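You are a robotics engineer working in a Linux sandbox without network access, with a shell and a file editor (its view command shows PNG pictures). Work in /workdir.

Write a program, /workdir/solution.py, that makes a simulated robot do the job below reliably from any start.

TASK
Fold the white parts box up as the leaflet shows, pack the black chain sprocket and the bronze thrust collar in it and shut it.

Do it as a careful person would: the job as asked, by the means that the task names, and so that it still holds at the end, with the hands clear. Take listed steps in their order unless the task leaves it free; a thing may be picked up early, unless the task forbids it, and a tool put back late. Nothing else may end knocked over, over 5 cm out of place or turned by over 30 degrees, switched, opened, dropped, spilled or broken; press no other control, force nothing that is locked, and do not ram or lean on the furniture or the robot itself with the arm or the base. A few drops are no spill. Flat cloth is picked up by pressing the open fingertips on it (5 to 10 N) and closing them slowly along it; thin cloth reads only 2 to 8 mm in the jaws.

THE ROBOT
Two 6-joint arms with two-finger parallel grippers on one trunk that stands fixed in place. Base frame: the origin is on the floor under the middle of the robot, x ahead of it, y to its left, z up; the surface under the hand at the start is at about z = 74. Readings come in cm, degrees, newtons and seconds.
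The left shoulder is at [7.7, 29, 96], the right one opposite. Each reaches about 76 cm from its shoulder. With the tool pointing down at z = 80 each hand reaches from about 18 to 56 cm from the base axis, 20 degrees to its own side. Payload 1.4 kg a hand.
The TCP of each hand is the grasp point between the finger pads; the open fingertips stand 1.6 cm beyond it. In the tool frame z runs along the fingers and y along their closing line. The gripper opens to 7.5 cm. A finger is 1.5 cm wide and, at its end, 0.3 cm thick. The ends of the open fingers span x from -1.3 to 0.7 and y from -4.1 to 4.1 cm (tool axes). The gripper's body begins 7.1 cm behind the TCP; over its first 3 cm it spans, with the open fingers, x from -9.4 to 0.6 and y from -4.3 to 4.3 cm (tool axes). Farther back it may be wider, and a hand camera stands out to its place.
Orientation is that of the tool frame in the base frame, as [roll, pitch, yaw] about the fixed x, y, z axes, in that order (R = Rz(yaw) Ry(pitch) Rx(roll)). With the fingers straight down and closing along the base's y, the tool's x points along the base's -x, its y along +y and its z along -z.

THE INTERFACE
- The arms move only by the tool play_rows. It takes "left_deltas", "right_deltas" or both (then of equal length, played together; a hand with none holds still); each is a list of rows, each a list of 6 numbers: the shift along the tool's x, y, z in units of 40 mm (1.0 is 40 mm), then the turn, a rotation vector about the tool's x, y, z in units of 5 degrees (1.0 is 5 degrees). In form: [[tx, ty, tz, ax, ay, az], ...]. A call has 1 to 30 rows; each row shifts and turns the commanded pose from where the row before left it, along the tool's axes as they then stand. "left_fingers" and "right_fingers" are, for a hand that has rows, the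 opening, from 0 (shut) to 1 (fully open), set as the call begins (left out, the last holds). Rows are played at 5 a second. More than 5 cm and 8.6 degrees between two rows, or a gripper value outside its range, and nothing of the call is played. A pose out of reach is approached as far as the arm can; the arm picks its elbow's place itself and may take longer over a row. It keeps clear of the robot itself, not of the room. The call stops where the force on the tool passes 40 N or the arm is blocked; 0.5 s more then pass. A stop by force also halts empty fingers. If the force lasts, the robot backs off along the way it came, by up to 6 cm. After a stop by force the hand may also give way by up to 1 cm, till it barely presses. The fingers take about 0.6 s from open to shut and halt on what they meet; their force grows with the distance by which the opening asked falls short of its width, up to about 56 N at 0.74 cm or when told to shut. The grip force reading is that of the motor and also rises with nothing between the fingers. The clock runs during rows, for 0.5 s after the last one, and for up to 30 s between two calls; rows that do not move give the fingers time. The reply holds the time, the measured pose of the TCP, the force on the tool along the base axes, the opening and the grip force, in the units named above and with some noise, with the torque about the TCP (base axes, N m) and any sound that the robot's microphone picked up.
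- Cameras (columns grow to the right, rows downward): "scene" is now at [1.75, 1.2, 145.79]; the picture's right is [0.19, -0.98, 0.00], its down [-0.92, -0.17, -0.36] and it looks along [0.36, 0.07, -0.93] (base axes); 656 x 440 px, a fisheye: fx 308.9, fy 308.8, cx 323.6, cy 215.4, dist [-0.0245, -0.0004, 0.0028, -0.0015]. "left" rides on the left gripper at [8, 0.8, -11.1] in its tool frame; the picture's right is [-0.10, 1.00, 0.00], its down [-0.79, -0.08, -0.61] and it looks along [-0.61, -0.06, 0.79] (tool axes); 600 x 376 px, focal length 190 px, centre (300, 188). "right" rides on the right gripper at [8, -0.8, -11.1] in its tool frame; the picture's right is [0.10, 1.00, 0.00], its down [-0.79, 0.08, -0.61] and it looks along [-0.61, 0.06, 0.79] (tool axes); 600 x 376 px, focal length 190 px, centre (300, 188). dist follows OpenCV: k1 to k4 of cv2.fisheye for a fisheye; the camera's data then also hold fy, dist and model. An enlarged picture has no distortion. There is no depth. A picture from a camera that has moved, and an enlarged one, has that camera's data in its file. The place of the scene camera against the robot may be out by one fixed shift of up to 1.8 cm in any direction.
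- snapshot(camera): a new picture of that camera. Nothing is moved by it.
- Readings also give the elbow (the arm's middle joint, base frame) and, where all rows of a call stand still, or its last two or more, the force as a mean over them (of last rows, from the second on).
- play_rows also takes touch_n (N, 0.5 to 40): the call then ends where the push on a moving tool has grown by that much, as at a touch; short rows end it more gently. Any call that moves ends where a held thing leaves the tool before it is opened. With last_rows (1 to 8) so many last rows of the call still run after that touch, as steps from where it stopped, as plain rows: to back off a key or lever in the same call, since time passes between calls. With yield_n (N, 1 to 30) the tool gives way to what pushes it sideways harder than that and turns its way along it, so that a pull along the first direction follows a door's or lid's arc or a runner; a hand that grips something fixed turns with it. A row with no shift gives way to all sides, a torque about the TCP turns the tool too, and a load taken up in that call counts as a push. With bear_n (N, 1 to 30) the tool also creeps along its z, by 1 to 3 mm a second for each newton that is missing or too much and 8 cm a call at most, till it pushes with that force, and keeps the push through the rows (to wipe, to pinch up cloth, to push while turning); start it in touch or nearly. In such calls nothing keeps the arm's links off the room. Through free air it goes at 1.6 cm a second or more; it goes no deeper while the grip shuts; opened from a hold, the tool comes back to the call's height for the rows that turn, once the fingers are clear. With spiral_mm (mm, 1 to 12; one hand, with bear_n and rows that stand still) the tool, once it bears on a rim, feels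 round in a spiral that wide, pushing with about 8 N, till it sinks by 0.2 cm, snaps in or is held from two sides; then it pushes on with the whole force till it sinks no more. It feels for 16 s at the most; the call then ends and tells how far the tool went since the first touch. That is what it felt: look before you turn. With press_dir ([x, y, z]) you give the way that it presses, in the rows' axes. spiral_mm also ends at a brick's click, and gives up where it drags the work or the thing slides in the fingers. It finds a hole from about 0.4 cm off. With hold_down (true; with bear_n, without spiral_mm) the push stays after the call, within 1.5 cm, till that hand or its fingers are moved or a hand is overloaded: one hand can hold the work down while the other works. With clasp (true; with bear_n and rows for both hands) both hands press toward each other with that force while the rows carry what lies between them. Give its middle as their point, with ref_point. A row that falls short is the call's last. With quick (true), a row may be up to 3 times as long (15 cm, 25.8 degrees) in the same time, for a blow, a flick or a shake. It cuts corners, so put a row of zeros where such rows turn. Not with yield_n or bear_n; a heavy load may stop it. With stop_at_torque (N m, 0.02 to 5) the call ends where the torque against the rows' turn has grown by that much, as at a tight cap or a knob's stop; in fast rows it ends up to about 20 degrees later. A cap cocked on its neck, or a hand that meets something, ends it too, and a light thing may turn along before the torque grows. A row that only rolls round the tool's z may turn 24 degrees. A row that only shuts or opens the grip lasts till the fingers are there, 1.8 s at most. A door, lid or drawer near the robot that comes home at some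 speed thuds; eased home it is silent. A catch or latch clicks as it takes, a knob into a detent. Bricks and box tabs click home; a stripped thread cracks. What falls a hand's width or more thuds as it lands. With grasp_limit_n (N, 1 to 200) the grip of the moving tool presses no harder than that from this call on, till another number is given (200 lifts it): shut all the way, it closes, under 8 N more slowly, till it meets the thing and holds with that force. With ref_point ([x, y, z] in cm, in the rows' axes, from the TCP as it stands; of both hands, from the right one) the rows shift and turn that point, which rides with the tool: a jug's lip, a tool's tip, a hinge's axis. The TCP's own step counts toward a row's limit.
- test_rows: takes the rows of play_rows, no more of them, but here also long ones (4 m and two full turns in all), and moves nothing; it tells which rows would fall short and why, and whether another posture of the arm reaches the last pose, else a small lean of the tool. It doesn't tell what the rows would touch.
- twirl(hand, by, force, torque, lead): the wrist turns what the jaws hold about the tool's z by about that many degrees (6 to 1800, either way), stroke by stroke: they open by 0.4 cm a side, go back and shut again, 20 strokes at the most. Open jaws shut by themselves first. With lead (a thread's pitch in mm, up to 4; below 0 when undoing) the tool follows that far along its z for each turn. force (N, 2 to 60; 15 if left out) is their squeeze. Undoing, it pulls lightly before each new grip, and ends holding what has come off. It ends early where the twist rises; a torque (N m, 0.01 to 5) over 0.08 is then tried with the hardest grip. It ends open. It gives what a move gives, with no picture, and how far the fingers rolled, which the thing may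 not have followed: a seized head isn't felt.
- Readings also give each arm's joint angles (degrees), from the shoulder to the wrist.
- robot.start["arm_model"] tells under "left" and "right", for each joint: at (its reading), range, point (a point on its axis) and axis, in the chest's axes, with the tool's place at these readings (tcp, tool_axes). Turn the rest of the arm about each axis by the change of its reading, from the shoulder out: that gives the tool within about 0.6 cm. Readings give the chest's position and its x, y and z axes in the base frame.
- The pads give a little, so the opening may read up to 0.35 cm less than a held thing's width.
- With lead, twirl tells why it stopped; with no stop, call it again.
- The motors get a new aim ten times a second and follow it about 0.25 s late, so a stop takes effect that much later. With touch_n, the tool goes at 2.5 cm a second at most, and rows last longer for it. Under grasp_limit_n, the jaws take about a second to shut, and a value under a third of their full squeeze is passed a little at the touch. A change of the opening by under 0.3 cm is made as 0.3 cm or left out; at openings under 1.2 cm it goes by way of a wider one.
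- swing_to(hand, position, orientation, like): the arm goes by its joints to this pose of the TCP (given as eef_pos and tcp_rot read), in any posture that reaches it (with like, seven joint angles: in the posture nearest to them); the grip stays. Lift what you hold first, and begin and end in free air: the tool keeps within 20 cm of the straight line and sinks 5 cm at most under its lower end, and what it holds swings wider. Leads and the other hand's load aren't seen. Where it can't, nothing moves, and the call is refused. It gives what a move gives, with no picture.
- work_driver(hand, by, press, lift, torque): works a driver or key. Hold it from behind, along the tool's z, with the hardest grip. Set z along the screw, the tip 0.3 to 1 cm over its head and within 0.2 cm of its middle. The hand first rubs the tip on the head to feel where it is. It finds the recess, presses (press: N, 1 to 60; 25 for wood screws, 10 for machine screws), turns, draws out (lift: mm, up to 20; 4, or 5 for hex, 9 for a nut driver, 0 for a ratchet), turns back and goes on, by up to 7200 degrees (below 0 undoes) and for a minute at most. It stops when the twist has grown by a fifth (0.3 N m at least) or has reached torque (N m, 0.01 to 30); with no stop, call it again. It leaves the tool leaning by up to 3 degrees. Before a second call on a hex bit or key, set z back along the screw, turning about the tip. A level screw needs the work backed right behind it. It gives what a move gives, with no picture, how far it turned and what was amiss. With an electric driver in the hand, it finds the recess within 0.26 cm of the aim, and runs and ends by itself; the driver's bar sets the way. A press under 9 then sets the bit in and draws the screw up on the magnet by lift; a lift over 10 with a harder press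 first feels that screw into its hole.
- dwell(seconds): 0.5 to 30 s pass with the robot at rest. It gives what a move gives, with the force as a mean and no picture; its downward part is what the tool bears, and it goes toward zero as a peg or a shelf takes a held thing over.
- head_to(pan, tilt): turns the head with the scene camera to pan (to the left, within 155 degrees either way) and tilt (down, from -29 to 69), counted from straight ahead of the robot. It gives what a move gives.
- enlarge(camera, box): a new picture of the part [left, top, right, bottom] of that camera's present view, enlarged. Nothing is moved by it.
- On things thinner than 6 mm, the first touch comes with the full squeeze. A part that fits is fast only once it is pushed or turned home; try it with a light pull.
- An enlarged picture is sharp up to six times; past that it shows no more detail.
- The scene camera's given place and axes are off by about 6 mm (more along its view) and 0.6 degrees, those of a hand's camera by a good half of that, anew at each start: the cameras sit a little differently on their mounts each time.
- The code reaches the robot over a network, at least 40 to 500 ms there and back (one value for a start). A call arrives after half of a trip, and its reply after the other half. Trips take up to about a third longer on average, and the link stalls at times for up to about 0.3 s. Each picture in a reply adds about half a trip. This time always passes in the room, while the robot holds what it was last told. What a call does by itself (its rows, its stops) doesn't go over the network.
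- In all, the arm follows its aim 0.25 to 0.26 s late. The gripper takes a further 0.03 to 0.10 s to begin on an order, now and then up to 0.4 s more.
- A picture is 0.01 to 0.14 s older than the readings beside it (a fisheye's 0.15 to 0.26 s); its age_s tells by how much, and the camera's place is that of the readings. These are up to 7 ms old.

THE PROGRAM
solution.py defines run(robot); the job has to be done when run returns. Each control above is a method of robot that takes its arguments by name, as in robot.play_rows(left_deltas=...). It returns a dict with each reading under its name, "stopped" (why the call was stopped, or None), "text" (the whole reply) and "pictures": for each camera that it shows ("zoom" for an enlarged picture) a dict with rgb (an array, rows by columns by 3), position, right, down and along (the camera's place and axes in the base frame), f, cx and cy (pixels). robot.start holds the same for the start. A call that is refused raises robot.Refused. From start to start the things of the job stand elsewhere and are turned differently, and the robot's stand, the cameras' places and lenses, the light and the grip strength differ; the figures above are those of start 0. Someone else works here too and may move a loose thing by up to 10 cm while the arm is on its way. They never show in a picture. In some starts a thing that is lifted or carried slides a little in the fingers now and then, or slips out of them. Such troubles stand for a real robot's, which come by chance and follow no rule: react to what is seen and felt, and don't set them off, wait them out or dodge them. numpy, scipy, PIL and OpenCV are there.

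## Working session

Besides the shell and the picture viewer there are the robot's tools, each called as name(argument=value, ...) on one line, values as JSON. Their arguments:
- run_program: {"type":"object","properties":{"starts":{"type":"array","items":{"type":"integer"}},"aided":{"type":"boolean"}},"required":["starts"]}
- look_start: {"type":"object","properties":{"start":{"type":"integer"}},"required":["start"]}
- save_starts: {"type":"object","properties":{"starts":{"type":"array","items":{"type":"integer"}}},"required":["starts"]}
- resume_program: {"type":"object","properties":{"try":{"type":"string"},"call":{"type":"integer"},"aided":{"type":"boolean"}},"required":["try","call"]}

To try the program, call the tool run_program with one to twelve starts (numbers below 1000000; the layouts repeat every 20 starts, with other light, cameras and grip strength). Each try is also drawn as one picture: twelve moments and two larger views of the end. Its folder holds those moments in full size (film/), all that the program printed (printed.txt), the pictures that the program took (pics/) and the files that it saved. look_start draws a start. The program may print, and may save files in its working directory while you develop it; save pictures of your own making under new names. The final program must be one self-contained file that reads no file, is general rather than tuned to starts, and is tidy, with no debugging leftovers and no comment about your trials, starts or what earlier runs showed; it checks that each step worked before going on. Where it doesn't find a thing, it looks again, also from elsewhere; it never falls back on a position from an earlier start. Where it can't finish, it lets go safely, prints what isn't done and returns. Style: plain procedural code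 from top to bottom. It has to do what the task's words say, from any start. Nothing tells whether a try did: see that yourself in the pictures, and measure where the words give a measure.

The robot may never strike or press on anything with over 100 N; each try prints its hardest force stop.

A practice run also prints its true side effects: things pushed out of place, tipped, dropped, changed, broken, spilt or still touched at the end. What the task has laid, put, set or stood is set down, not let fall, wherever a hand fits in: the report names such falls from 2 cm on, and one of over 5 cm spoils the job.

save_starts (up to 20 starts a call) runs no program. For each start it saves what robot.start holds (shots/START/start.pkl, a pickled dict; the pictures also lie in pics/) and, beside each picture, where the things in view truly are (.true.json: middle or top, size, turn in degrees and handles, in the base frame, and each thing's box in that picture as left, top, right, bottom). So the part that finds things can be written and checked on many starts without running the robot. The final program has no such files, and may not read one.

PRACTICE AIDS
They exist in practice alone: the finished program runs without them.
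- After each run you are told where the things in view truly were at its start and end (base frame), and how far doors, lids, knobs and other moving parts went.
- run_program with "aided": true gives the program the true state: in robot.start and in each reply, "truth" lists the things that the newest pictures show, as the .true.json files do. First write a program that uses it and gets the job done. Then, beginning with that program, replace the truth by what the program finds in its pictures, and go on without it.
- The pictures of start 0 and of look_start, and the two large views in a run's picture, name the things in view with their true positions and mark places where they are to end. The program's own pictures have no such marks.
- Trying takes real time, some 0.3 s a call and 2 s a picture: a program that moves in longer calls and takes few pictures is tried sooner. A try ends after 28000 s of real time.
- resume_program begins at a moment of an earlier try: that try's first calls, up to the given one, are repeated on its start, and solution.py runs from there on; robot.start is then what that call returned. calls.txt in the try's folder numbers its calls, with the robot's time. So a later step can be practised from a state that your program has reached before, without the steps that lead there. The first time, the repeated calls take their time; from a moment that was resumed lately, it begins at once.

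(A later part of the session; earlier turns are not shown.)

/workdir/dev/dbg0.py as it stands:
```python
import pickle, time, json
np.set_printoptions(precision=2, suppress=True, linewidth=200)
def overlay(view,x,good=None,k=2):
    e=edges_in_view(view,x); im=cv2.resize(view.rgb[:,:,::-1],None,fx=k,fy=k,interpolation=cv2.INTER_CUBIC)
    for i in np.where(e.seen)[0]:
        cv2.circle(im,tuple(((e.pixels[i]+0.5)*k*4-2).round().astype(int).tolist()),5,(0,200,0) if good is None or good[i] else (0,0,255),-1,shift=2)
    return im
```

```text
truly, at the start (base frame, cm): white parts box middle [28.8, 29.9, 74.1], turned -160.0 degrees; black chain sprocket middle [38.2, -8.7, 74.8], turned 78.0 degrees; white parts box inside top [28.9, 29.7, 74.3], turned -160.0 degrees; bronze thrust collar middle [50.9, -7.2, 74.8], turned -3.0 degrees; white parts box right side middle [19.0, 26.4, 74.1], turned to -0.0 degrees (shut 90.0, open 0.0); white parts box back wall middle [32.3, 20.1, 74.1], turned to -0.0 degrees (shut 90.0, open 0.0); white parts box front wall middle [25.3, 39.7, 74.1], turned to -0.0 degrees (shut 90.0, open 0.0); white parts box left side middle [38.7, 33.4, 74.1], turned to -0.0 degrees (shut 90.0, open 0.0); white parts box right back ear middle [22.5, 16.7, 74.1], turned to 0.0 degrees (shut 90.0, open 0.0); white parts box right front ear middle [15.6, 36.0, 74.1], turned to -0.0 degrees (shut 90.0, open 0.0); white parts box wall top middle [24.3, 42.6, 74.1], turned to -0.0 degrees (shut 90.0, open 0.0); white parts box left back ear middle [42.1, 23.7, 74.1], turned to 0.0 degrees (shut 90.0, open 0.0); white parts box left front ear middle [35.2, 43.0, 74.1], turned to -0.0 degrees (shut 90.0, open 0.0); white parts box inner wall middle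 [23.3, 45.5, 74.1], turned to -0.0 degrees (shut 90.0, open 0.0); white parts box lid middle [35.7, 10.7, 74.1], turned to 0.0 degrees (shut 90.0, open 0.0); white parts box right lid wing middle [27.0, 7.3, 74.1], turned to 0.0 degrees (shut 90.0, open 0.0)
truly, at the end (base frame, cm): white parts box middle [28.8, 29.9, 74.1], turned -160.0 degrees; black chain sprocket middle [35.2, -28.5, 74.8], turned 48.0 degrees; white parts box inside top [28.9, 29.7, 74.3], turned -160.0 degrees; bronze thrust collar middle [50.9, -7.2, 74.8], turned -3.0 degrees; white parts box front wall middle [25.3, 39.7, 74.1], turned to -0.0 degrees (shut 90.0, open 0.0); white parts box wall top middle [24.3, 42.6, 74.1], turned to -0.0 degrees (shut 90.0, open 0.0); white parts box inner wall middle [23.3, 45.5, 74.1], turned to -0.0 degrees (shut 90.0, open 0.0); white parts box left front ear middle [35.2, 43.0, 74.1], turned to -0.0 degrees (shut 90.0, open 0.0); white parts box right front ear middle [15.6, 36.0, 74.1], turned to -0.0 degrees (shut 90.0, open 0.0); white parts box left side middle [38.7, 33.4, 74.1], turned to -0.0 degrees (shut 90.0, open 0.0); white parts box right side middle [19.0, 26.4, 74.1], turned to -0.0 degrees (shut 90.0, open 0.0); white parts box back wall middle [32.3, 20.1, 74.1], turned to -0.0 degrees (shut 90.0, open 0.0); white parts box left back ear middle [42.1, 23.7, 74.1], turned to 0.0 degrees (shut 90.0, open 0.0); white parts box right back ear middle [22.5, 16.7, 74.1], turned to 0.0 degrees (shut 90.0, open 0.0); white parts box lid middle [35.7, 10.7, 74.1], turned to 0.0 degrees (shut 90.0, open 0.0); white parts box left lid wing middle [44.5, 13.6, 74.1], turned to 0.0 degrees (shut 90.0, open 0.0)
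truly, parts that move: white parts box right side turns from 90 (shut) to 0 (open) degrees: -0 at the start, -0 to -0 on the way, -0 at the end; white parts box back wall turns from 90 (shut) to 0 (open) degrees: -0 at the start, -0 to -0 on the way, -0 at the end; white parts box front wall turns from 90 (shut) to 0 (open) degrees: -0 at the start, -0 to -0 on the way, -0 at the end; white parts box left side turns from 90 (shut) to 0 (open) degrees: -0 at the start, -0 to -0 on the way, -0 at the end; white parts box right back ear turns from 90 (shut) to 0 (open) degrees: 0 at the start, 0 to 0 on the way, 0 at the end; white parts box right front ear turns from 90 (shut) to 0 (open) degrees: -0 at the start, -0 to -0 on the way, -0 at the end; white parts box wall top turns from 90 (shut) to 0 (open) degrees: -0 at the start, -0 to -0 on the way, -0 at the end; white parts box left back ear turns from 90 (shut) to 0 (open) degrees: 0 at the start, 0 to 0 on the way, 0 at the end
a pose is out of the right arm's reach; trying again
a pose is out of the right arm's reach; trying again
a pose is out of the right arm's reach; trying again
a pose is out of the right arm's reach; trying again
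a pose is out of the right arm's reach; trying again
Stopped, because a pose is out of the right arm's reach. Not done: folding the box, packing the parts, shutting the lid.

start 119: the program ran to its end; ended at 1318 s after 644 calls; force stops 3, the hardest at 40 N; side effects: none; picture: runs/103_start119/film.png
truly, at the start (base frame, cm): white parts box middle [33.8, 5.4, 74.1], turned -4.0 degrees; black chain sprocket middle [60.6, -13.6, 74.8], turned 154.0 degrees; white parts box inside top [33.8, 5.5, 74.3], turned -4.0 degrees; bronze thrust collar middle [48.9, -15.0, 74.8], turned 38.0 degrees; white parts box left side middle [23.4, 6.1, 74.1], turned to -0.0 degrees (shut 90.0, open 0.0); white parts box inner wall middle [32.6, -11.2, 74.1], turned to -0.0 degrees (shut 90.0, open 0.0); white parts box left front ear middle [22.7, -4.1, 74.1], turned to -0.0 degrees (shut 90.0, open 0.0); white parts box front wall middle [33.1, -5.0, 74.1], turned to -0.0 degrees (shut 90.0, open 0.0); white parts box left back ear middle [24.2, 16.3, 74.1], turned to 0.0 degrees (shut 90.0, open 0.0); white parts box wall top middle [32.8, -8.1, 74.1], turned to -0.0 degrees (shut 90.0, open 0.0); white parts box back wall middle [34.6, 15.8, 74.1], turned to -0.0 degrees (shut 90.0, open 0.0); white parts box right front ear middle [43.5, -5.6, 74.1], turned to -0.0 degrees (shut 90.0, open 0.0); white parts box right side middle [44.2, 4.6, 74.1], turned to -0.0 degrees (shut 90.0, open 0.0); white parts box right back ear middle [44.9, 14.8, 74.1], turned to 0.0 degrees (shut 90.0, open 0.0); white parts box left lid wing middle [26.0, 26.6, 74.1], turned to 0.0 degrees (shut 90.0, open 0.0); white parts box lid middle [35.3, 25.6, 74.1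], turned to 0.0 degrees (shut 90.0, open 0.0)
truly, at the end (base frame, cm): white parts box middle [39.4, 0.7, 74.1], turned 4.0 degrees; black chain sprocket middle [36.5, 0.6, 75.1], turned -129.0 degrees; white parts box inside top [39.4, 0.9, 74.3], turned 4.0 degrees; bronze thrust collar middle [42.6, -1.7, 75.1], turned 114.0 degrees; white parts box left back ear middle [34.2, 7.7, 76.9], turned to 89.5 degrees (shut 90.0, open 0.0); white parts box back wall middle [38.9, 8.5, 76.9], turned to 87.7 degrees (shut 90.0, open 0.0); white parts box wall top middle [40.0, -6.6, 79.7], turned to 87.0 degrees (shut 90.0, open 0.0); white parts box front wall middle [40.0, -6.9, 76.9], turned to 89.5 degrees (shut 90.0, open 0.0); white parts box right back ear middle [43.7, 8.4, 76.9], turned to 89.5 degrees (shut 90.0, open 0.0); white parts box inner wall middle [39.9, -6.2, 77.0], turned to 92.2 degrees (shut 90.0, open 0.0); white parts box lid flap middle [39.9, -5.8, 77.2], turned to 86.9 degrees (shut 90.0, open 0.0); white parts box lid middle [39.4, 1.4, 79.6], turned to 92.9 degrees (shut 90.0, open 0.0); white parts box left lid wing middle [32.2, 0.6, 77.5], turned to 88.1 degrees (shut 90.0, open 0.0); white parts box left side middle [31.8, 0.2, 76.9], turned to 89.4 degrees (shut 90.0, open 0.0)
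truly, parts that move: white parts box left side turns from 90 (shut) to 0 (open) degrees: -0 at the start, -0 to 129.2 on the way, 89.4 at the end; white parts box inner wall turns from 90 (shut) to 0 (open) degrees: -0 at the start, -0 to 131.3 on the way, 92.2 at the end; white parts box left front ear turns from 90 (shut) to 0 (open) degrees: -0 at the start, -0 to 146.2 on the way, 89.6 at the end; white parts box front wall turns from 90 (shut) to 0 (open) degrees: -0 at the start, -0.1 to 90.5 on the way, 89.5 at the end; white parts box left back ear turns from 90 (shut) to 0 (open) degrees: 0 at the start, 0 to 149.7 on the way, 89.5 at the end; white parts box wall top turns from 90 (shut) to 0 (open) degrees: -0 at the start, -0.3 to 88.6 on the way, 87 at the end; white parts box back wall turns from 90 (shut) to 0 (open) degrees: -0 at the start, -1.1 to 90.5 on the way, 87.7 at the end; white parts box right front ear turns from 90 (shut) to 0 (open) degrees: -0 at the start, -2.3 to 144.6 on the way, 89.6 at the end
The box is folded, packed and shut.

start 120: the program ran to its end; ended at 1462 s after 645 calls; force stops 1, the hardest at 40 N; side effects: none; picture: runs/103_start120/film.png
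truly, at the start (base frame, cm): white parts box middle [39.0, 14.9, 74.1], turned 6.0 degrees; black chain sprocket middle [40.5, -20.7, 74.8], turned -58.0 degrees; white parts box inside top [39.0, 15.1, 74.3], turned 6.0 degrees; bronze thrust collar middle [61.5, -8.5, 74.8], turned -108.0 degrees; white parts box back wall middle [37.9, 25.3, 74.1], turned to -0.0 degrees (shut 90.0, open 0.0); white parts box left back ear middle [27.6, 23.9, 74.1], turned to 0.0 degrees (shut 90.0, open 0.0); white parts box right back ear middle [48.2, 26.2, 74.1], turned to 0.0 degrees (shut 90.0, open 0.0); white parts box left side middle [28.7, 13.7, 74.1], turned to -0.0 degrees (shut 90.0, open 0.0); white parts box lid middle [36.8, 35.1, 74.1], turned to 0.0 degrees (shut 90.0, open 0.0); white parts box right side middle [49.4, 16.0, 74.1], turned to -0.0 degrees (shut 90.0, open 0.0); white parts box left lid wing middle [27.5, 34.4, 74.1], turned to 0.0 degrees (shut 90.0, open 0.0); white parts box right lid wing middle [46.0, 36.4, 74.1], turned to 0.0 degrees (shut 90.0, open 0.0); white parts box front wall middle [40.2, 4.5, 74.1], turned to -0.0 degrees (shut 90.0, open 0.0); white parts box left front ear middle [29.8, 3.5, 74.1], turned to -0.0 degrees (shut 90.0, open 0.0); white parts box wall top middle [40.5, 1.5, 74.1], turned to -0.0 degrees (shut 90.0, open 0.0); white parts box right front ear middle [50.5, 5.8, 74.1], turned to -0.0 degrees (shut 90.0, open 0.0)
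truly, at the end (base frame, cm): white parts box middle [38.3, 3.1, 74.1], turned -8.0 degrees; black chain sprocket middle [35.6, 2.7, 75.1], turned -35.0 degrees; white parts box inside top [38.3, 3.3, 74.3], turned -8.0 degrees; bronze thrust collar middle [41.1, -0.7, 75.1], turned -42.0 degrees; white parts box left back ear middle [34.6, 11.0, 76.9], turned to 89.5 degrees (shut 90.0, open 0.0); white parts box back wall middle [39.3, 10.8, 76.9], turned to 88.0 degrees (shut 90.0, open 0.0); white parts box right back ear middle [43.9, 9.7, 76.9], turned to 89.5 degrees (shut 90.0, open 0.0); white parts box wall top middle [37.3, -4.2, 79.7], turned to 86.6 degrees (shut 90.0, open 0.0); white parts box left lid wing middle [31.2, 4.5, 77.2], turned to 91.1 degrees (shut 90.0, open 0.0); white parts box left side middle [30.7, 4.1, 76.9], turned to 89.8 degrees (shut 90.0, open 0.0); white parts box lid middle [38.4, 3.8, 79.3], turned to 94.6 degrees (shut 90.0, open 0.0); white parts box front wall middle [37.2, -4.5, 76.9], turned to 89.5 degrees (shut 90.0, open 0.0); white parts box inner wall middle [37.3, -3.8, 77.0], turned to 92.6 degrees (shut 90.0, open 0.0); white parts box lid flap middle [37.4, -3.4, 76.7], turned to 85.2 degrees (shut 90.0, open 0.0); white parts box right lid wing middle [45.4, 2.6, 77.2], turned to 92.7 degrees (shut 90.0, open 0.0)
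truly, parts that move: white parts box back wall turns from 90 (shut) to 0 (open) degrees: -0 at the start, -3.4 to 90.5 on the way, 88 at the end; white parts box left back ear turns from 90 (shut) to 0 (open) degrees: 0 at the start, -1.8 to 149.8 on the way, 89.5 at the end; white parts box right back ear turns from 90 (shut) to 0 (open) degrees: 0 at the start, -2.5 to 150.7 on the way, 89.5 at the end; white parts box left side turns from 90 (shut) to 0 (open) degrees: -0 at the start, -0 to 135.3 on the way, 89.8 at the end; white parts box lid turns from 90 (shut) to 0 (open) degrees: 0 at the start, -0.4 to 94.6 on the way, 94.6 at the end; white parts box right side turns from 90 (shut) to 0 (open) degrees: -0 at the start, -0 to 135.7 on the way, 89.7 at the end; white parts box left lid wing turns from 90 (shut) to 0 (open) degrees: 0 at the start, 0 to 155.7 on the way, 91.1 at the end; white parts box right lid wing turns from 90 (shut) to 0 (open) degrees: 0 at the start, 0 to 159 on the way, 92.7 at the end
the part isn't in the fingers; trying again
the right hand stopped short: stopped in row 6 (right hand): the held thing left the tool; the commanded pose is now the measured one; trying again
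the right hand stopped short: stopped in row 7 (right hand): the held thing left the tool; the commanded pose is now the measured one; trying again
The box is folded, packed and shut.

start 121: the program ran to its end; ended at 1280 s after 624 calls; force stops 0; side effects: none; picture: runs/103_start121/film.png
truly, at the start (base frame, cm): white parts box middle [43.1, 10.2, 74.1], turned 0.0 degrees; black chain sprocket middle [53.2, -16.7, 74.8], turned -79.0 degrees; white parts box inside top [43.1, 10.4, 74.3], turned 0.0 degrees; bronze thrust collar middle [38.2, -13.8, 74.8], turned 54.0 degrees; white parts box left side middle [32.7, 10.3, 74.1], turned to -0.0 degrees (shut 90.0, open 0.0); white parts box left back ear middle [32.8, 20.5, 74.1], turned to 0.0 degrees (shut 90.0, open 0.0); white parts box back wall middle [43.2, 20.6, 74.1], turned to -0.0 degrees (shut 90.0, open 0.0); white parts box left front ear middle [32.7, 0.0, 74.1], turned to -0.0 degrees (shut 90.0, open 0.0); white parts box left lid wing middle [33.9, 30.9, 74.1], turned to 0.0 degrees (shut 90.0, open 0.0); white parts box front wall middle [43.1, -0.2, 74.1], turned to -0.0 degrees (shut 90.0, open 0.0); white parts box lid middle [43.2, 30.5, 74.1], turned to 0.0 degrees (shut 90.0, open 0.0); white parts box wall top middle [43.1, -3.3, 74.1], turned to -0.0 degrees (shut 90.0, open 0.0); white parts box right side middle [53.6, 10.2, 74.1], turned to -0.0 degrees (shut 90.0, open 0.0); white parts box right back ear middle [53.6, 20.4, 74.1], turned to 0.0 degrees (shut 90.0, open 0.0); white parts box inner wall middle [43.1, -6.4, 74.1], turned to -0.0 degrees (shut 90.0, open 0.0); white parts box right front ear middle [53.5, -0.1, 74.1], turned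 to -0.0 degrees (shut 90.0, open 0.0)
truly, at the end (base frame, cm): white parts box middle [46.6, 8.0, 74.1], turned 11.0 degrees; black chain sprocket middle [43.5, 7.3, 75.1], turned 6.0 degrees; white parts box inside top [46.5, 8.2, 74.3], turned 11.0 degrees; bronze thrust collar middle [49.9, 6.3, 75.1], turned 135.0 degrees; white parts box left back ear middle [40.5, 14.4, 76.9], turned to 89.8 degrees (shut 90.0, open 0.0); white parts box back wall middle [45.1, 15.7, 76.9], turned to 87.9 degrees (shut 90.0, open 0.0); white parts box right back ear middle [49.9, 16.1, 76.9], turned to 89.7 degrees (shut 90.0, open 0.0); white parts box left lid wing middle [39.5, 7.2, 77.3], turned to 92.2 degrees (shut 90.0, open 0.0); white parts box left side middle [39.0, 6.6, 76.9], turned to 89.6 degrees (shut 90.0, open 0.0); white parts box lid middle [46.4, 8.7, 79.4], turned to 94.2 degrees (shut 90.0, open 0.0); white parts box right lid wing middle [53.3, 9.8, 77.3], turned to 96.9 degrees (shut 90.0, open 0.0); white parts box right side middle [54.1, 9.4, 76.9], turned to 89.6 degrees (shut 90.0, open 0.0)
truly, parts that move: white parts box left side turns from 90 (shut) to 0 (open) degrees: -0 at the start, -0 to 127 on the way, 89.6 at the end; white parts box left back ear turns from 90 (shut) to 0 (open) degrees: 0 at the start, 0 to 150.9 on the way, 89.8 at the end; white parts box back wall turns from 90 (shut) to 0 (open) degrees: -0 at the start, -3.8 to 90.5 on the way, 87.9 at the end; white parts box left front ear turns from 90 (shut) to 0 (open) degrees: -0 at the start, -0 to 146.1 on the way, 89.6 at the end; white parts box left lid wing turns from 90 (shut) to 0 (open) degrees: 0 at the start, 0 to 157.7 on the way, 92.2 at the end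; white parts box front wall turns from 90 (shut) to 0 (open) degrees: -0 at the start, -0.1 to 90.5 on the way, 89.5 at the end; white parts box lid turns from 90 (shut) to 0 (open) degrees: 0 at the start, -0.3 to 94.2 on the way, 94.2 at the end; white parts box wall top turns from 90 (shut) to 0 (open) degrees: -0 at the start, -0.3 to 83.3 on the way, 82.2 at the end
The box is folded, packed and shut.
```

View /workdir/runs/103_start118/film.png

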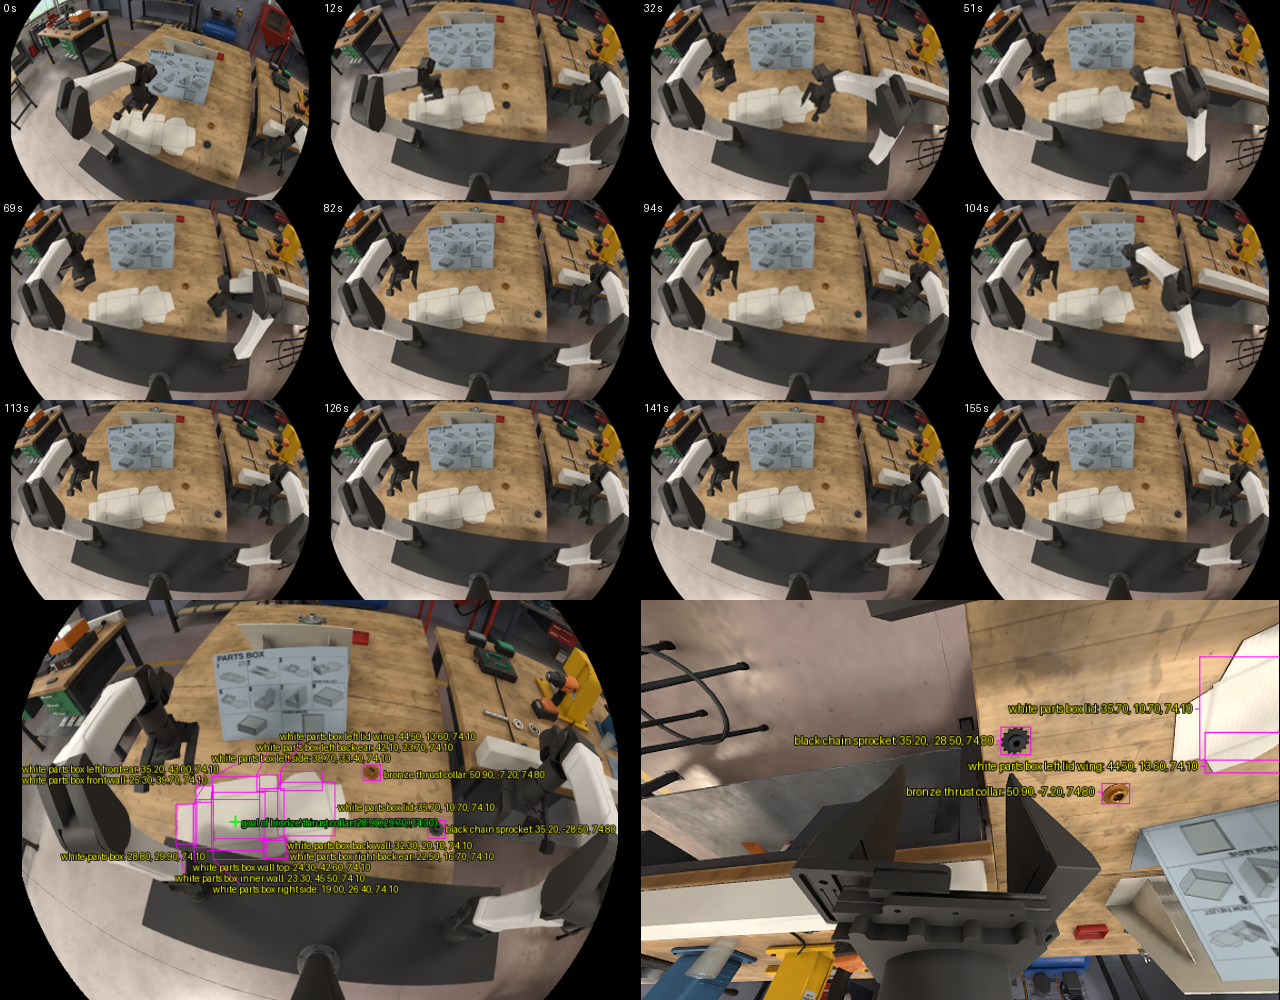

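```bash
cd /workdir && cut -c1-170 runs/103_start118/calls.txt | tail -70; cat src/k_pack.py
```

```text
26 42.4 s snapshot
27 43.9 s play_rows
28 43.9 s snapshot
29 45.4 s play_rows
30 46.6 s play_rows
31 51.1 s play_rows
32 52.5 s play_rows
33 53.7 s play_rows
34 55.7 s play_rows
35 56.8 s play_rows
36 58.2 s play_rows
37 59.2 s play_rows
38 61.8 s play_rows
39 62.7 s play_rows
40 63.7 s play_rows
41 64.9 s play_rows
42 66.1 s play_rows
43 67.3 s play_rows
44 68.7 s play_rows
45 70.6 s play_rows
46 73.9 s play_rows
47 73.9 s snapshot
48 75.3 s swing_to
49 79.2 s play_rows
50 80.5 s swing_to
51 81.6 s head_to
52 81.6 s snapshot
53 83.0 s head_to
54 83.0 s snapshot
55 89.0 s play_rows
56 89.1 s snapshot
57 90.0 s swing_to
58 94.2 s play_rows
59 95.5 s swing_to
60 96.5 s head_to
61 96.6 s snapshot
62 97.9 s head_to
63 98.0 s snapshot
64 104.0 s play_rows
65 104.0 s snapshot
66 104.9 s swing_to
67 109.1 s play_rows
68 110.4 s swing_to
69 111.4 s head_to
70 111.5 s snapshot
71 112.8 s head_to
72 112.9 s snapshot
73 118.9 s play_rows
74 118.9 s snapshot
75 119.8 s swing_to
76 124.0 s play_rows
77 125.3 s swing_to
78 126.3 s head_to
79 126.4 s snapshot
80 127.7 s head_to
81 127.8 s snapshot
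82 133.8 s play_rows
83 133.8 s snapshot
84 134.8 s swing_to
85 138.9 s play_rows
86 140.2 s swing_to
87 141.3 s head_to
88 141.3 s snapshot
89 142.6 s head_to
90 142.7 s snapshot
91 148.7 s play_rows
92 148.7 s snapshot
93 149.6 s swing_to
94 153.8 s play_rows
95 155.1 s swing_to


# ---------------------------------------------------------------- handling the parts

HUB_GRIP = 0.5  # the fingertips' height for taking a part by its hub, just over its flange
LEANS = list(product(sorted(range(-35, 56, 5), key=abs), (0, 20, -20, 45, -45, 70, -70, 90)))  # how far, which way


def over_part(place, height, R):
    """Where the fingertips are at this height on their way to a part; leaning, they have to reach past its axis."""
    return np.r_[place + R[:2, 2] / R[2, 2] * (height - 2.5), TABLE + height]


def tools_at(arm, place):
    """The tool in each of its leans at a part's place, and how far it stays from the room (-9 where out of reach)."""
    back = np.degrees(np.arctan2(*(arm.base[:2] - place)[::-1]))
    turns = np.array([pointing(back + turn, lean, back + turn) for lean, turn in LEANS])
    q = aims_for(arm, np.array([[over_part(place, height, R) for R in turns] for height in (0.8, 8)]), turns)
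    centres, radii = balls(arm, q, OPEN)
    sight = plate_gap(forward(arm, q[1])[2] + turns @ [6.5, 0, 1]) + 1.2  # the camera has to see past the base plate
    gaps = np.minimum((room_gap(centres) - radii)[..., 2:].min((0, 2)), sight)
    return turns, np.where(slack(arm, q).min(0) > 6, gaps, -9)


def grips(arm, place, goals=None):
    """The first goal that a part can be carried to, and the least leaning tool for taking it and setting it there."""
    starts, gaps = tools_at(arm, place)
    for goal in [place] if goals is None else goals:
        ends, end_gaps = tools_at(arm, goal)
        good = np.minimum(gaps, end_gaps) > np.clip(gaps.max() - 0.3, -2.5, 1.2)
        if good.any():
            return goal, starts[good.argmax()], ends[good.argmax()]
    raise Failed("a part is out of reach")


def steer(arm, point, R, **options):
    """Goes to a pose and makes up for most of what the arm misses it by. Gives the point aimed at."""
    move(arm, [(point, R)], **options)
    miss = where(arm) - point
    if norm(miss) > 0.3:
        point = point - 0.6 * miss
        move(arm, [(point, R)])
    return point


def sight_part(arm, k):
    """Finds a part anew with the hand's camera; if need be from farther back, as a finger may hide it."""
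    point, R = to_box(*pose_at(arm, arm.aim))
    for again in (False, True):
        if again:
            move(arm, [(point - R @ [3.5, 0, 0.5], R)])
        for place in find_discs(picture(arm.hand), *(S.parts[k][:, None] + np.arange(-11, 11, 0.2))):
            if norm(place - S.parts[k]) < 7.5 and norm(place - [*S.parts, S.x[:2]]).argmin() == k:
                S.parts[k] = place
                return
    raise Failed("a part isn't where it was")


def take(arm, k, goals=None):
    """Looks at a part from near by, takes it by its hub and lifts it a little. Tells where and how to carry it."""
    start = grips(arm, S.parts[k], goals)[1]
    travel(arm, *to_box(over_part(S.parts[k], 8, start), start), OPEN)
    sight_part(arm, k)
    goal, start, end = grips(arm, S.parts[k], goals)
    move(arm, [to_box(over_part(S.parts[k], 5.5, start), start)], speed=6)
    sight_part(arm, k)
    move(arm, [to_box(over_part(S.parts[k], 2.5, start), start)], speed=6)
    point, turn = to_box(over_part(S.parts[k], 0.95, start), start)
    point = steer(arm, point - [0, 0, 0.5 * norm(turn[:2, 2]) / -turn[2, 2]], turn, speed=4)
    for up in (0, 0.5, 1):
        move(arm, [(point + [0, 0, up], turn)], opening=0, rows=4, grasp_limit_n=15)
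        on_hub = arm.opening < 3.5
        move(arm, [(point + [0, 0, up + 0.5 * (not on_hub)], turn)], opening=max(arm.opening + 0.7, 3.6), rows=3)
        if on_hub:
            break
    move(arm, [(point + [0, 0, up - 0.5], turn)], speed=2, force=[0, 0, -3], rows=3)
    for squeeze in (15, 50):
        move(arm, [(point + [0, 0, up - 0.5], turn)], opening=0, rows=3, grasp_limit_n=squeeze)
    arm.loaded = True
    convey(arm, [(point + [0, 0, 1.2], turn)], speed=4, force=[0, 0, 0])
    return goal, start, end


def convey(arm, poses, **options):
    """Moves the part in the fingers. It may shift in them, but not leave them."""
    for pose in poses:
        try:
            move(arm, [pose], **options)
        except Failed as trouble:
            if "left the tool" not in str(trouble) or arm.opening < 2:
                raise
            move(arm, [pose], **options)
        if arm.opening < 2:
            raise Failed("the part isn't in the fingers")


def set_down(arm, point, R):
    """Lowers the part in the fingers until it bears on what lies at this point, and lets go."""
    convey(arm, [(point + [0, 0, 2.2], R)], speed=6)
    point = steer(arm, point + [0, 0, 1.8], R)
    for _ in range(5):
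        if arm.felt[2] > 5:
            break
        point = point - [0, 0, 0.45]
        convey(arm, [(point, R)], speed=1.5, rows=3)
    move(arm, [(point, R)], opening=arm.opening + 1.2, rows=3)
    arm.loaded = False
    move(arm, [(point + 8.5 * R[:, 2] / R[2, 2], R)])


def put_aside():
    """Moves the parts to the right, off the blank's way and within easy reach."""
    arm, rim = S.arms["right"], blank_rims(S.x[None, POSE])[0, :, :2]
    xs, ys = np.arange(S.table_edge + 6, 52), np.arange(max(S.table_end + 6, -33), -10)
    spots = np.stack(np.meshgrid(xs, ys), -1).reshape(-1, 2)
    spots = spots[(abs(norm(spots - arm.base[:2]) - 34) < 11) & (room_gap(np.insert(spots, 2, TABLE, 1)) > 9)
                  & (norm(spots[:, None] - rim).min(1) > 6)]
    for k in np.argsort([place[1] for place in S.parts]):
        place, free = S.parts[k], spots[norm(spots - S.parts[k - 1]) > 9]
        worth = norm(free - [33, 10]) - 0.15 * norm(free - place)
        upright = grips(arm, place)[1][2, 2] < -0.999
        if len(free) and not (upright and norm(place - [33, 10]) > worth.max() - 3):
            spot, start, end = take(arm, k, free[np.argsort(-worth)[::4]])
            low = TABLE + 2.7
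            convey(arm, [to_box(np.r_[S.parts[k], low], start), to_box(np.r_[spot, low], end)], speed=12)
            set_down(arm, *to_box(np.r_[spot, TABLE], end))
            S.parts[k] = spot


def ways_to_pack():
    """The two parts side by side on the floor, set in with the fingers closing across the box."""
    ways = []
    for R in map(pointing, (90, 270)):
        spots = [np.array([u, 0, 2 * HALF_CARD]) + ahead * R[:, 0] for u, ahead in ((-2.9, 0.3), (2.9, 2.4))]
        poses = [(spot + [0, 0, up], R) for spot in spots for up in (HUB_GRIP, 9)]
        ways.append(SimpleNamespace(arm=S.arms["right"], spots=spots, R=R, ready=(np.array([0, 0, 10]), R),
                                    poses=[(S.arms["right"], poses, 4.5)]))
    return ways


def parts_inside(view):
    """Where, in the box frame, a picture shows parts on the box's floor."""
    places = find_discs(view, *(S.x[:2, None] + np.arange(-10, 10, 0.2)))
    places = [to_box(np.r_[place, TABLE], DOWN)[0] for place in places]
    return [place for place in places if abs(place).max() < 6]


def pack(ways):
    """Sets the parts into the box, one by one, until both are seen in it."""
    mend_ears()
    for _ in range(4):
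        way = arrive(ways)
        arm, inside = way.arm, parts_inside(picture(way.arm.hand))
        if len(inside) >= 2:
            S.parts = []
            return
        if len(S.parts) != 2 - len(inside):
            find_parts(2 - len(inside))
        if not S.parts:
            raise Failed("a part isn't found")
        spot = max(way.spots, key=lambda spot: sum(norm(spot - place) for place in inside))
        if grips(arm, S.parts[0])[1][2, 2] > -0.96:  # taken with a lean, it would stand on its rim in the box
            put_aside()
        R = take(arm, 0)[1]
        convey(arm, [to_box(np.r_[S.parts[0], TABLE + 7.8], R), (spot + [0, 0, 7.5], way.R)], speed=14, turn_speed=40)
        set_down(arm, spot, way.R)
        del S.parts[0]
    raise Failed("the parts aren't seen in the box")
```

```bash
cd /workdir && ls runs/103_start118/pics | head -60 | tr '\n' ' '; sed -n '/^def find_discs/,/^def /p' src/*.py; sed -n '/^def find_parts/,/^def /p' src/*.py; cat src/n_main.py src/m_steps.py src/z_run.py
```

```text
000_left.json 000_left.png 000_right.json 000_right.png 000_scene.json 000_scene.png 004_scene.json 004_scene.png 006_scene.json 006_scene.png 008_left.json 008_left.png 011_left.json 011_left.png 013_left.json 013_left.png 016_left.json 016_left.png 020_right.json 020_right.png 022_right.json 022_right.png 025_right.json 025_right.png 027_right.json 027_right.png 031_right.json 031_right.png 033_right.json 033_right.png 058_right.json 058_right.png 064_scene.json 064_scene.png 066_scene.json 066_scene.png 069_right.json 069_right.png 075_scene.json 075_scene.png 077_scene.json 077_scene.png 080_right.json 080_right.png 086_scene.json 086_scene.png 088_scene.json 088_scene.png 091_right.json 091_right.png 097_scene.json 097_scene.png 099_scene.json 099_scene.png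 101_right.json 101_right.png 107_scene.json 107_scene.png 109_scene.json 109_scene.png def find_discs(view, xs, ys):
    """The places of round, dark or yellow things of the parts' size on the table, the plainest first."""
    colours, grid, free = from_above(view, xs, ys, 0.5)
    light = np.dstack([np.log(colours), np.log(colours) @ [3, -6, 3]])  # the last is low on bronze, dull or glinting
    across, along = np.meshgrid(*[np.arange(-4.5, 4.6, xs[1] - xs[0])] * 2)
    radius, sector = np.hypot(across, along), np.arctan2(across, along) // (np.pi / 4) % 8

    def mean(image, zone):
        return cv2.filter2D(image, -1, zone / zone.sum(), borderType=cv2.BORDER_REPLICATE)

    inside = [mean(light, (abs(radius - 1.9) < 0.6) & (sector == k)) for k in range(8)]
    around = [mean(light, (abs(radius - 3.4) < 0.6) & (sector == k)) for k in range(8)]
    contrast = np.sort(np.minimum(np.subtract(around, inside), 1), 0)
    score = (contrast[:2].mean(0) + contrast.mean(0)).max(-1) / 2 * (mean(free * 1.0, radius < 3.2) > 0.9)
    places = []
    while score.max() > 0.42 and len(places) < 3:
        best = grid.reshape(-1, 2)[score.argmax()]
        weight = np.maximum(score - 0.8 * score.max(), 0) * (norm(grid - best) < 2)
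        places.append((grid * weight[..., None]).sum((0, 1)) / weight.sum())
        score[norm(grid - best) < 5] = 0
    return places


def find_box(shift, turn):
def find_parts(count):
    """Finds up to so many parts on the table, and lists the darker one first."""
    viewpoints = [(overview, pose, 0, 60) for pose in HEAD_POSES] + [(along_plate, [y], -6, 15) for y in (-22, -2)]
    S.parts, shades = [], []
    for look_from, pose, near, far in viewpoints:
        if len(S.parts) >= count:
            break
        view = look_from(*pose)
        xs, ys = S.table_edge + np.arange(near, far, 0.4), np.arange(S.table_end, 55, 0.4)
        for place in find_discs(view, xs[xs < 75], ys):
            apart = norm(place - S.x[:2]) > 9 and all(norm(place - known) > 5 for known in S.parts)
            if apart and room_gap(np.r_[place, TABLE]) > -1.5 and len(S.parts) < count:
                S.parts.append(place)
                shades.append(from_above(view, *(place[:, None] + np.arange(-2, 2.1)))[0][..., 0].mean())
    S.parts = [S.parts[k] for k in np.argsort(shades)]


def look(arm):


def let_go():
    """Eases both hands off whatever they touch and parks them."""
    for arm in sorted(S.arms.values(), key=lambda arm: arm.force[2], reverse=True):
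        if arm.loaded and arm.opening > 2:
            point, R = pose_at(arm, arm.aim)
            with suppress(Failed):
                move(arm, [to_box(np.r_[point[:2], TABLE + HUB_GRIP], R)], touch_n=8)
        arm.loaded, (point, R) = False, pose_at(arm, arm.aim)
        if point[2] < TABLE + S.safe_height - 0.5:
            with suppress(Failed):
                move(arm, [to_box(point, R)], opening=arm.opening + 2.5, force=[0, 0, 0], rows=3)
                move(arm, [to_box(point - R[:, 2] * min(4, TABLE + S.safe_height - point[2]), R)])
            with suppress(Failed):
                rise(arm, S.safe_height + 1)
        with suppress(Failed):
            park(arm)
        swing(arm, parked(arm, 0))


def attempt(step, *arguments):
    """Does a step; where it goes wrong, lets go, finds everything anew and tries again."""
    for tries_left in reversed(range(6)):
        try:
            return step(*arguments)
        except Failed as trouble:
            if not tries_left:
                raise
            print(f"{trouble}; trying again")
            let_go()
            with suppress(Failed):
                find_box(12, 30)
            find_parts(len(S.parts))


# ---------------------------------------------------------------- the job

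def list_steps():
    """Each step's name, its function, the ways to do it and the angles for its flap."""
    far = 1 if np.cos(S.x[2]) > 0 else -1
    steps = [("creasing the inner wall", fold_flap, ways_to_fold("inner", low_only=True), 15)]
    steps += [("raising a side wall", fold_flap, ways_to_fold(("side", s)), SIDE_LEAST) for s in (far, -far)]
    steps += [("turning an ear in", fold_ear, ways_to_turn(("ear", s, t), on_blank(*hold)))
              for t, hold in ((-1, (20, 10)), (1, (-10.5, -30))) for s in (-far, far)]
    steps += [("rolling the front wall", roll_front, ways_to_roll())]
    steps += [("folding a wing", fold_flap, ways_to_fold(("wing", s)), 89) for s in (far, -far)]
    # The flap is left springy: by pressing on the front wall it keeps the lid shut.
    steps += [("folding the lid's flap", fold_flap, ways_to_fold("flap"), 50, 113)]
    return steps + [("packing the parts", pack, ways_to_pack()), ("shutting the lid", shut_lid, ways_to_shut())]


def run(robot):
    to_do = ["folding the box", "packing the parts", "shutting the lid"]
    try:
        get_ready(robot)
        for arm in S.arms.values():
            attempt(calibrate, arm)
        attempt(put_aside)
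        steps = list_steps()
        for k, (_, step, *arguments) in enumerate(steps):
            to_do = [name for name, *_ in steps[k:]]
            S.next_steps = [ways for _, _, ways, *_ in steps[k + 1:]]
            attempt(step, *arguments)
        print("The box is folded, packed and shut.")
    except Exception as trouble:  # whatever it is, the hands have to let go
        print(f"Stopped, because {trouble}. Not done: {', '.join(to_do)}.")
    with suppress(Failed, robot.Refused):
        let_go()
```

View /workdir/runs/103_start118/pics/069_right.png

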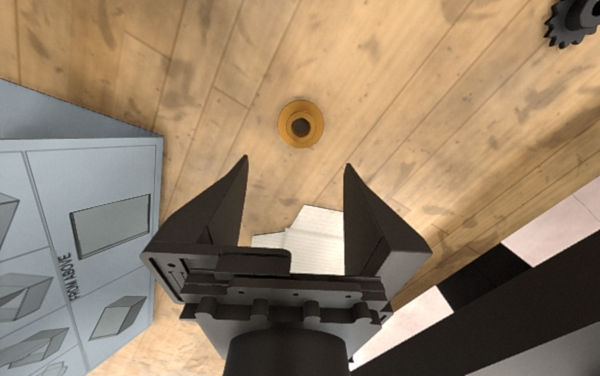

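```bash
cd /workdir && cat runs/103_start118/pics/069_right.json; sed -n '/^def from_above/,/^def /p' src/*.py; sed -n '/^def picture/,/^def /p' src/*.py; cat ck.py; cat b.sh; cat tmp/run_all.py
```

```text
{"position": [54.38, -10.22, 95.86], "right": [-0.8137, -0.5811, 0.0187], "down": [-0.498, 0.7133, 0.4932], "along": [-0.2999, 0.3919, -0.8698], "f": 189.6, "cx": 300.0, "cy": 188.0, "age_s": 0.018}def from_above(view, xs, ys, height=0):
    """The picture's colours on a level grid over the table, the grid, and where it is in view."""
    points = np.stack(np.meshgrid(xs, ys, TABLE + height, indexing="ij"), -1)[:, :, 0]
    eye, axes, _ = camera_pose(view, S.x)
    pixels = project(view, eye, axes, points)
    colours = cv2.remap(view.rgb, pixels.astype(np.float32), None, cv2.INTER_LINEAR) + 5.0
    return colours, points[..., :2], in_plain_view(view, S.x, eye, points, pixels)


def largest(mask):
def picture(camera):
    return make_view(camera, S.robot.snapshot(camera=camera)["pictures"][camera])


def overview(pan, tilt):
# usage: ck.py RUN:START:tag ...  -> prints BLOBS (time -> blob) for embedding
import sys,glob,zlib,base64,pickle
out={}
for a in sys.argv[1:]:
    r,s,t=a.split(':'); f=glob.glob(f'runs/{int(r):03d}_*start{s}*/**/ck_{t}.pkl',recursive=True)
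    f=[x for x in f if f'start{s}/' in x or f'start{s}_' in x][0]; b=open(f,'rb').read(); keep,call=pickle.loads(b)
    out[keep['time']]=base64.b64encode(zlib.compress(b)); print('call',call,f,file=sys.stderr)
print('BLOBS=%r'%out); print("def pick(robot): return BLOBS[min(BLOBS,key=lambda t:abs(t-robot.start['time_s']))]")
#!/bin/bash
# dev build: all parts + debugging aids + stdin
cd /workdir; cat src/[a-y]_*.py dev/dbg0.py dev/dbg1.py - > solution.py
def run(robot):
    global RETRY, AIDED
    RETRY=True; AIDED=False
    finish(lambda:(begin(robot),do_steps(0,99)))
```

```bash
cd /workdir && sed -n '/^def make_view/,/^def /p' src/*.py; sed -n '/^def camera_pose/,/^def /p' src/*.py;  sed -n '/^def in_plain_view/,/^def /p' src/*.py; sed -n '/^def get_ready/,/^def /p' src/*.py; ls tmp/*.py | tr '\n' ' '; ls shots | tr '\n' ' '; ls runs | grep -c . ; grep -ln find_discs tmp/*.py *.py
```

```text
def make_view(name, picture):
    """A picture, its camera's data and the state of the arms as it was taken."""
    red, green, blue = np.moveaxis(picture["rgb"].astype(np.float32), 2, 0)
    return SimpleNamespace(
        name=name, rgb=picture["rgb"], dist=picture.get("dist"),
        white=cv2.GaussianBlur(np.maximum(np.minimum(green, blue) - 0.5 * red, 0), (0, 0), 0.6),
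        f=np.array([picture["f"], picture.get("fy", picture["f"])]),
        centre=np.array([picture["cx"], picture["cy"]]) - 0.5,
        p=np.array(picture["position"], float),
        R=Rotation.from_matrix(np.array([picture[k] for k in ("right", "down", "along")]).T).as_matrix(),
        arms={arm.hand: (arm.q, arm.sent - arm.q, arm.opening) for arm in S.arms.values()})


def link_angles(arm, q, pull, x):
def camera_pose(view, x):
    """The camera's true place and axes, and how each entry of the estimate would move it."""
    twists, mount = np.zeros((len(x), 6)), x[MOUNT[view.name]][-6:]
    if view.name == "scene":
        eye, axes, frame = view.p + mount[:3], matrix(mount[3:]) @ view.R, np.eye(3)
        twists[PLAY] = np.r_[shifting(frame) * 5, turning(frame, eye) * 0.05]
    else:
        arm, (q, pull, _) = S.arms[view.name], view.arms[view.name]
        _, _, p, R = forward(arm, q)
        points, joint_axes, tcp, frame = forward(arm, link_angles(arm, q, pull, x) + x[PLAY])
        eye = tcp + frame @ ((view.p - p) @ R + mount[:3])
        axes = frame @ matrix(mount[3:]) @ R.T @ view.R
        twists[PLAY] = twists[MOUNT[view.name]][:6] = turning(joint_axes, points)
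    twists[MOUNT[view.name]][-6:] = np.r_[shifting(frame.T), turning(frame.T, eye)]
    return eye, axes, twists


def project(view, eye, axes, points):
def in_plain_view(view, x, eye, points, pixels):
    """Which points lie in the picture and are hidden by neither arm."""
    height, width = view.white.shape
    free = np.all((pixels > 4) & (pixels < [width - 5, height - 5]), -1) & ~behind_fingers(view, pixels)
    rays = (points - eye) / norm(points - eye)[..., None]
    for hand, (q, pull, opening) in view.arms.items():
        if hand != view.name:
            centres, radii = balls(S.arms[hand], link_angles(S.arms[hand], q, pull, x), opening)
            along = np.clip(rays @ (centres - eye).T, 0, norm(points - eye)[..., None])
            free &= np.all(norm(centres - eye) ** 2 - along ** 2 > (radii + 0.8) ** 2, -1)
    return free


def behind_fingers(view, pixels):
def get_ready(robot):
    """Parks the arms and finds the things on the table."""
    S.robot, S.arms = robot, {hand: make_arm(robot.start, hand) for hand in HANDS}
    S.safe_height, S.next_steps, S.parts, S.doubt, S.way, S.heard = 8, [], [], {}, None, ""
    S.table_edge, S.table_end, S.leaflet = 10, -100, SimpleNamespace(foot=0, axes=np.eye(3), half_width=0)
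    read(robot.start)
    start_estimate(38, 15, 0)
    for arm in S.arms.values():
        swing(arm, parked(arm, 0))
    survey(find_box(22, 180))
    find_parts(2)
    if len(S.parts) < 2:
        raise Failed("a part isn't found")


# ---------------------------------------------------------------- folding flaps that lie on the table

KEPT = 0.59  # the share of a bend that a crease keeps when it has been held for some seconds
HOLD_ROWS = 22
MOST_LEAN = 42


def arc(start, end, step=5.5):
tmp/ac.py tmp/an.py tmp/an2.py tmp/an3.py tmp/an4.py tmp/an5.py tmp/an6.py tmp/cal1.py tmp/cal2.py tmp/cal3.py tmp/d1.py tmp/d2.py tmp/d3.py tmp/dr.py tmp/dr2.py tmp/e.py tmp/e1.py tmp/e2.py tmp/e3.py tmp/e4.py tmp/e5.py tmp/e6.py tmp/e_prise.py tmp/ears.py tmp/ed1.py tmp/ed2.py tmp/ed3.py tmp/ed4.py tmp/ed5.py tmp/ed6.py tmp/f1.py tmp/f2.py tmp/f3.py tmp/final_094.py tmp/final_103.py tmp/fitout.py tmp/g.py tmp/g_fold_sweep.py tmp/in1.py tmp/lay.py tmp/leanlook.py tmp/lid.py tmp/lid2.py tmp/lidchk.py tmp/ll2.py tmp/ll3.py tmp/m1.py tmp/m2.py tmp/map.py tmp/old_fold.py tmp/ops1.py tmp/ops2.py tmp/ops3.py tmp/ops4.py tmp/ov.py tmp/plate.py tmp/prstat.py tmp/prstat2.py tmp/q.py tmp/r.py tmp/r1.py tmp/rect.py tmp/run_all.py tmp/run_from.py tmp/run_lid.py tmp/run_lid2.py tmp/run_lid3.py tmp/run_lid4.py tmp/run_lid_main.py tmp/run_r2.py tmp/run_r3.py tmp/run_r4.py tmp/run_r5.py tmp/run_roll.py tmp/s1.py tmp/seq.py tmp/seq2.py tmp/seq3.py tmp/seq4.py tmp/slot.py tmp/stat5.py tmp/stat6.py tmp/steps.py tmp/sub.py tmp/sv.py tmp/t1.py tmp/t2.py tmp/t3.py tmp/t4.py tmp/t5.py tmp/t6.py tmp/t7.py tmp/top.py tmp/tri.py tmp/unused.py tmp/v1.py tmp/v10.py tmp/v2.py tmp/v3.py tmp/v4.py tmp/v5.py tmp/v6.py tmp/v7.py tmp/v8.py tmp/v9.py tmp/x1.py tmp/z.py 0 1 10 11 12 13 14 15 16 17 18 19 2 3 4 5 6 7 8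 9 217
tmp/d1.py
tmp/e1.py
tmp/e2.py
tmp/ed6.py
tmp/f1.py
tmp/f2.py
tmp/final_094.py
tmp/final_103.py
tmp/in1.py
tmp/lidchk.py
tmp/ll2.py
dry.py
solution.py
```

```bash
cd /workdir && cat tmp/d1.py; echo ------; cat tmp/in1.py; echo -----; cat tmp/f2.py; ls runs/098_start62 runs/103_start118; cat dev/dbg0.py | head -120
```

```text
import pickle,sys
exec(open('/dev/stdin').read()) if False else None
import glob
src=''.join(open(f).read() for f in sorted(glob.glob('src/[a-y]_*.py')))
exec(src)
np.set_printoptions(precision=2,suppress=True)
S.arms,LOG,S.table_edge=pickle.load(open('runs/087_start43/log.pkl','rb'))
keep,c=pickle.load(open('runs/087_start43/ck_3.pkl','rb'))
S.table_end,S.leaflet=keep['table_end'],keep['leaflet']
for k in (0,24,58):
    view,x0,c0,cr,xt,ro=LOG[k]; S.x=x0.copy(); S.x[PLAY]=0
    xs,ys=S.table_edge+np.arange(0,60,0.4),np.arange(S.table_end,55,0.4)
    print(k,view.name,find_discs(view,xs[xs<75],ys))
    col,grid,free=from_above(view,xs[xs<75],ys,0.5)
    im=np.clip(col,0,255).astype(np.uint8)[...,::-1].copy(); im[~free]//=2
    cv2.imwrite(f'tmp/a{k}.png',cv2.resize(im[:,:100],None,fx=4,fy=4))
cv2.imwrite('tmp/a.png',np.hstack([cv2.imread(f'tmp/a{k}.png') for k in (0,24,58)]))
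------
import sys,json,pickle,glob,time
src=''.join(open(f).read() for f in sorted(glob.glob('src/[a-y]_*.py'))); exec(compile(src,'SRC','exec')); exec(open('dev/dbg0.py').read())
ims=[]
for r in sys.argv[1:]:
    S.arms,LOG,S.table_edge=pickle.load(open(f'runs/{r}/log.pkl','rb'))
    for k,(v,x0,c0,cr,xt,ro) in enumerate(LOG):
        if v.name!='right' or xt[SLOT['flap']]<0.8: continue
        S.x=x0.copy(); S.x[:17]=xt[:17]; arm=S.arms['right']; p=forward(arm,v.arms['right'][0])[2]
        if norm(p[:2]-xt[:2])>2.5: continue
        pl=find_discs(v,*(S.x[:2,None]+np.arange(-10,10,.2))); print([len(find_discs(v,*(S.x[:2,None]+np.arange(-10,10,.2)),l)) for l in (.3,.4,.5,.6,.7,.8,.9)],end=" ")
        print(r,k,[to_box(np.r_[q,TABLE],np.eye(3))[0][:2] for q in pl]); ims.append(cv2.resize(v.rgb[:,:,::-1],(450,282)))
ims+=[ims[0]*0]*(-len(ims)%3); cv2.imwrite('tmp/a.png',np.vstack([np.hstack(ims[i:i+3]) for i in range(0,len(ims),3)]))
-----
import sys,json,pickle,glob,time
src=''.join(open(f).read() for f in sorted(glob.glob('src/[a-y]_*.py'))); exec(compile(src,'SRC','exec')); exec(open('dev/dbg0.py').read())
ims=[]
for n,P in ((0,(40.5,-20.7)),(3,(42,-20.7)),(6,(34.1,-24.8)),(14,(24.3,-14.6)),(18,(38.2,-8.7))):
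    S.arms,LOG,S.table_edge=pickle.load(open(f'runs/036_start{n}/log.pkl','rb')); v0,S.x=LOG[-1][:2]
    for f in sorted(glob.glob(f'runs/036_start{n}/pics/*right.png'))[-2:]:
        j=json.load(open(f[:-3]+'json')); j['rgb']=cv2.imread(f)[:,:,::-1].copy(); v=make_view('right',j)
        camera_pose=lambda view,x:(view.p,view.R,None); v.arms={'right':(0,0,7.5)}
        xs,ys=np.array(P)[:,None]+np.arange(-9,9,.2); D=find_discs(v,xs,ys); print(n,[(d-P).round(2) for d in D],end=' ')
        im=from_above(v,xs,ys,.5)[0].clip(0,255).astype(np.uint8)[:,:,::-1]; im=cv2.resize(im,None,fx=2,fy=2)
        for d in D: cv2.circle(im,(int((d[1]-ys[0])*10+1),int((d[0]-xs[0])*10+1)),28,(0,255,0))
        ims.append(im)
cv2.imwrite('tmp/a.png',np.vstack([np.hstack(ims[::2]),np.hstack(ims[1::2])]))
runs/098_start62:
calls.txt
ck_0.pkl
ck_1.pkl
ck_10.pkl
ck_11.pkl
ck_12.pkl
ck_13.pkl
ck_2.pkl
ck_3.pkl
ck_4.pkl
ck_5.pkl
ck_6.pkl
ck_7.pkl
ck_8.pkl
ck_9.pkl
film
film.png
log.pkl
pics
printed.txt
scenes.pkl
solution.py
trace.txt

runs/103_start118:
calls.txt
film
film.png
pics
printed.txt
solution.py
import pickle, time, json
np.set_printoptions(precision=2, suppress=True, linewidth=200)
def overlay(view,x,good=None,k=2):
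    e=edges_in_view(view,x); im=cv2.resize(view.rgb[:,:,::-1],None,fx=k,fy=k,interpolation=cv2.INTER_CUBIC)
    for i in np.where(e.seen)[0]:
        cv2.circle(im,tuple(((e.pixels[i]+0.5)*k*4-2).round().astype(int).tolist()),5,(0,200,0) if good is None or good[i] else (0,0,255),-1,shift=2)
    return im
```

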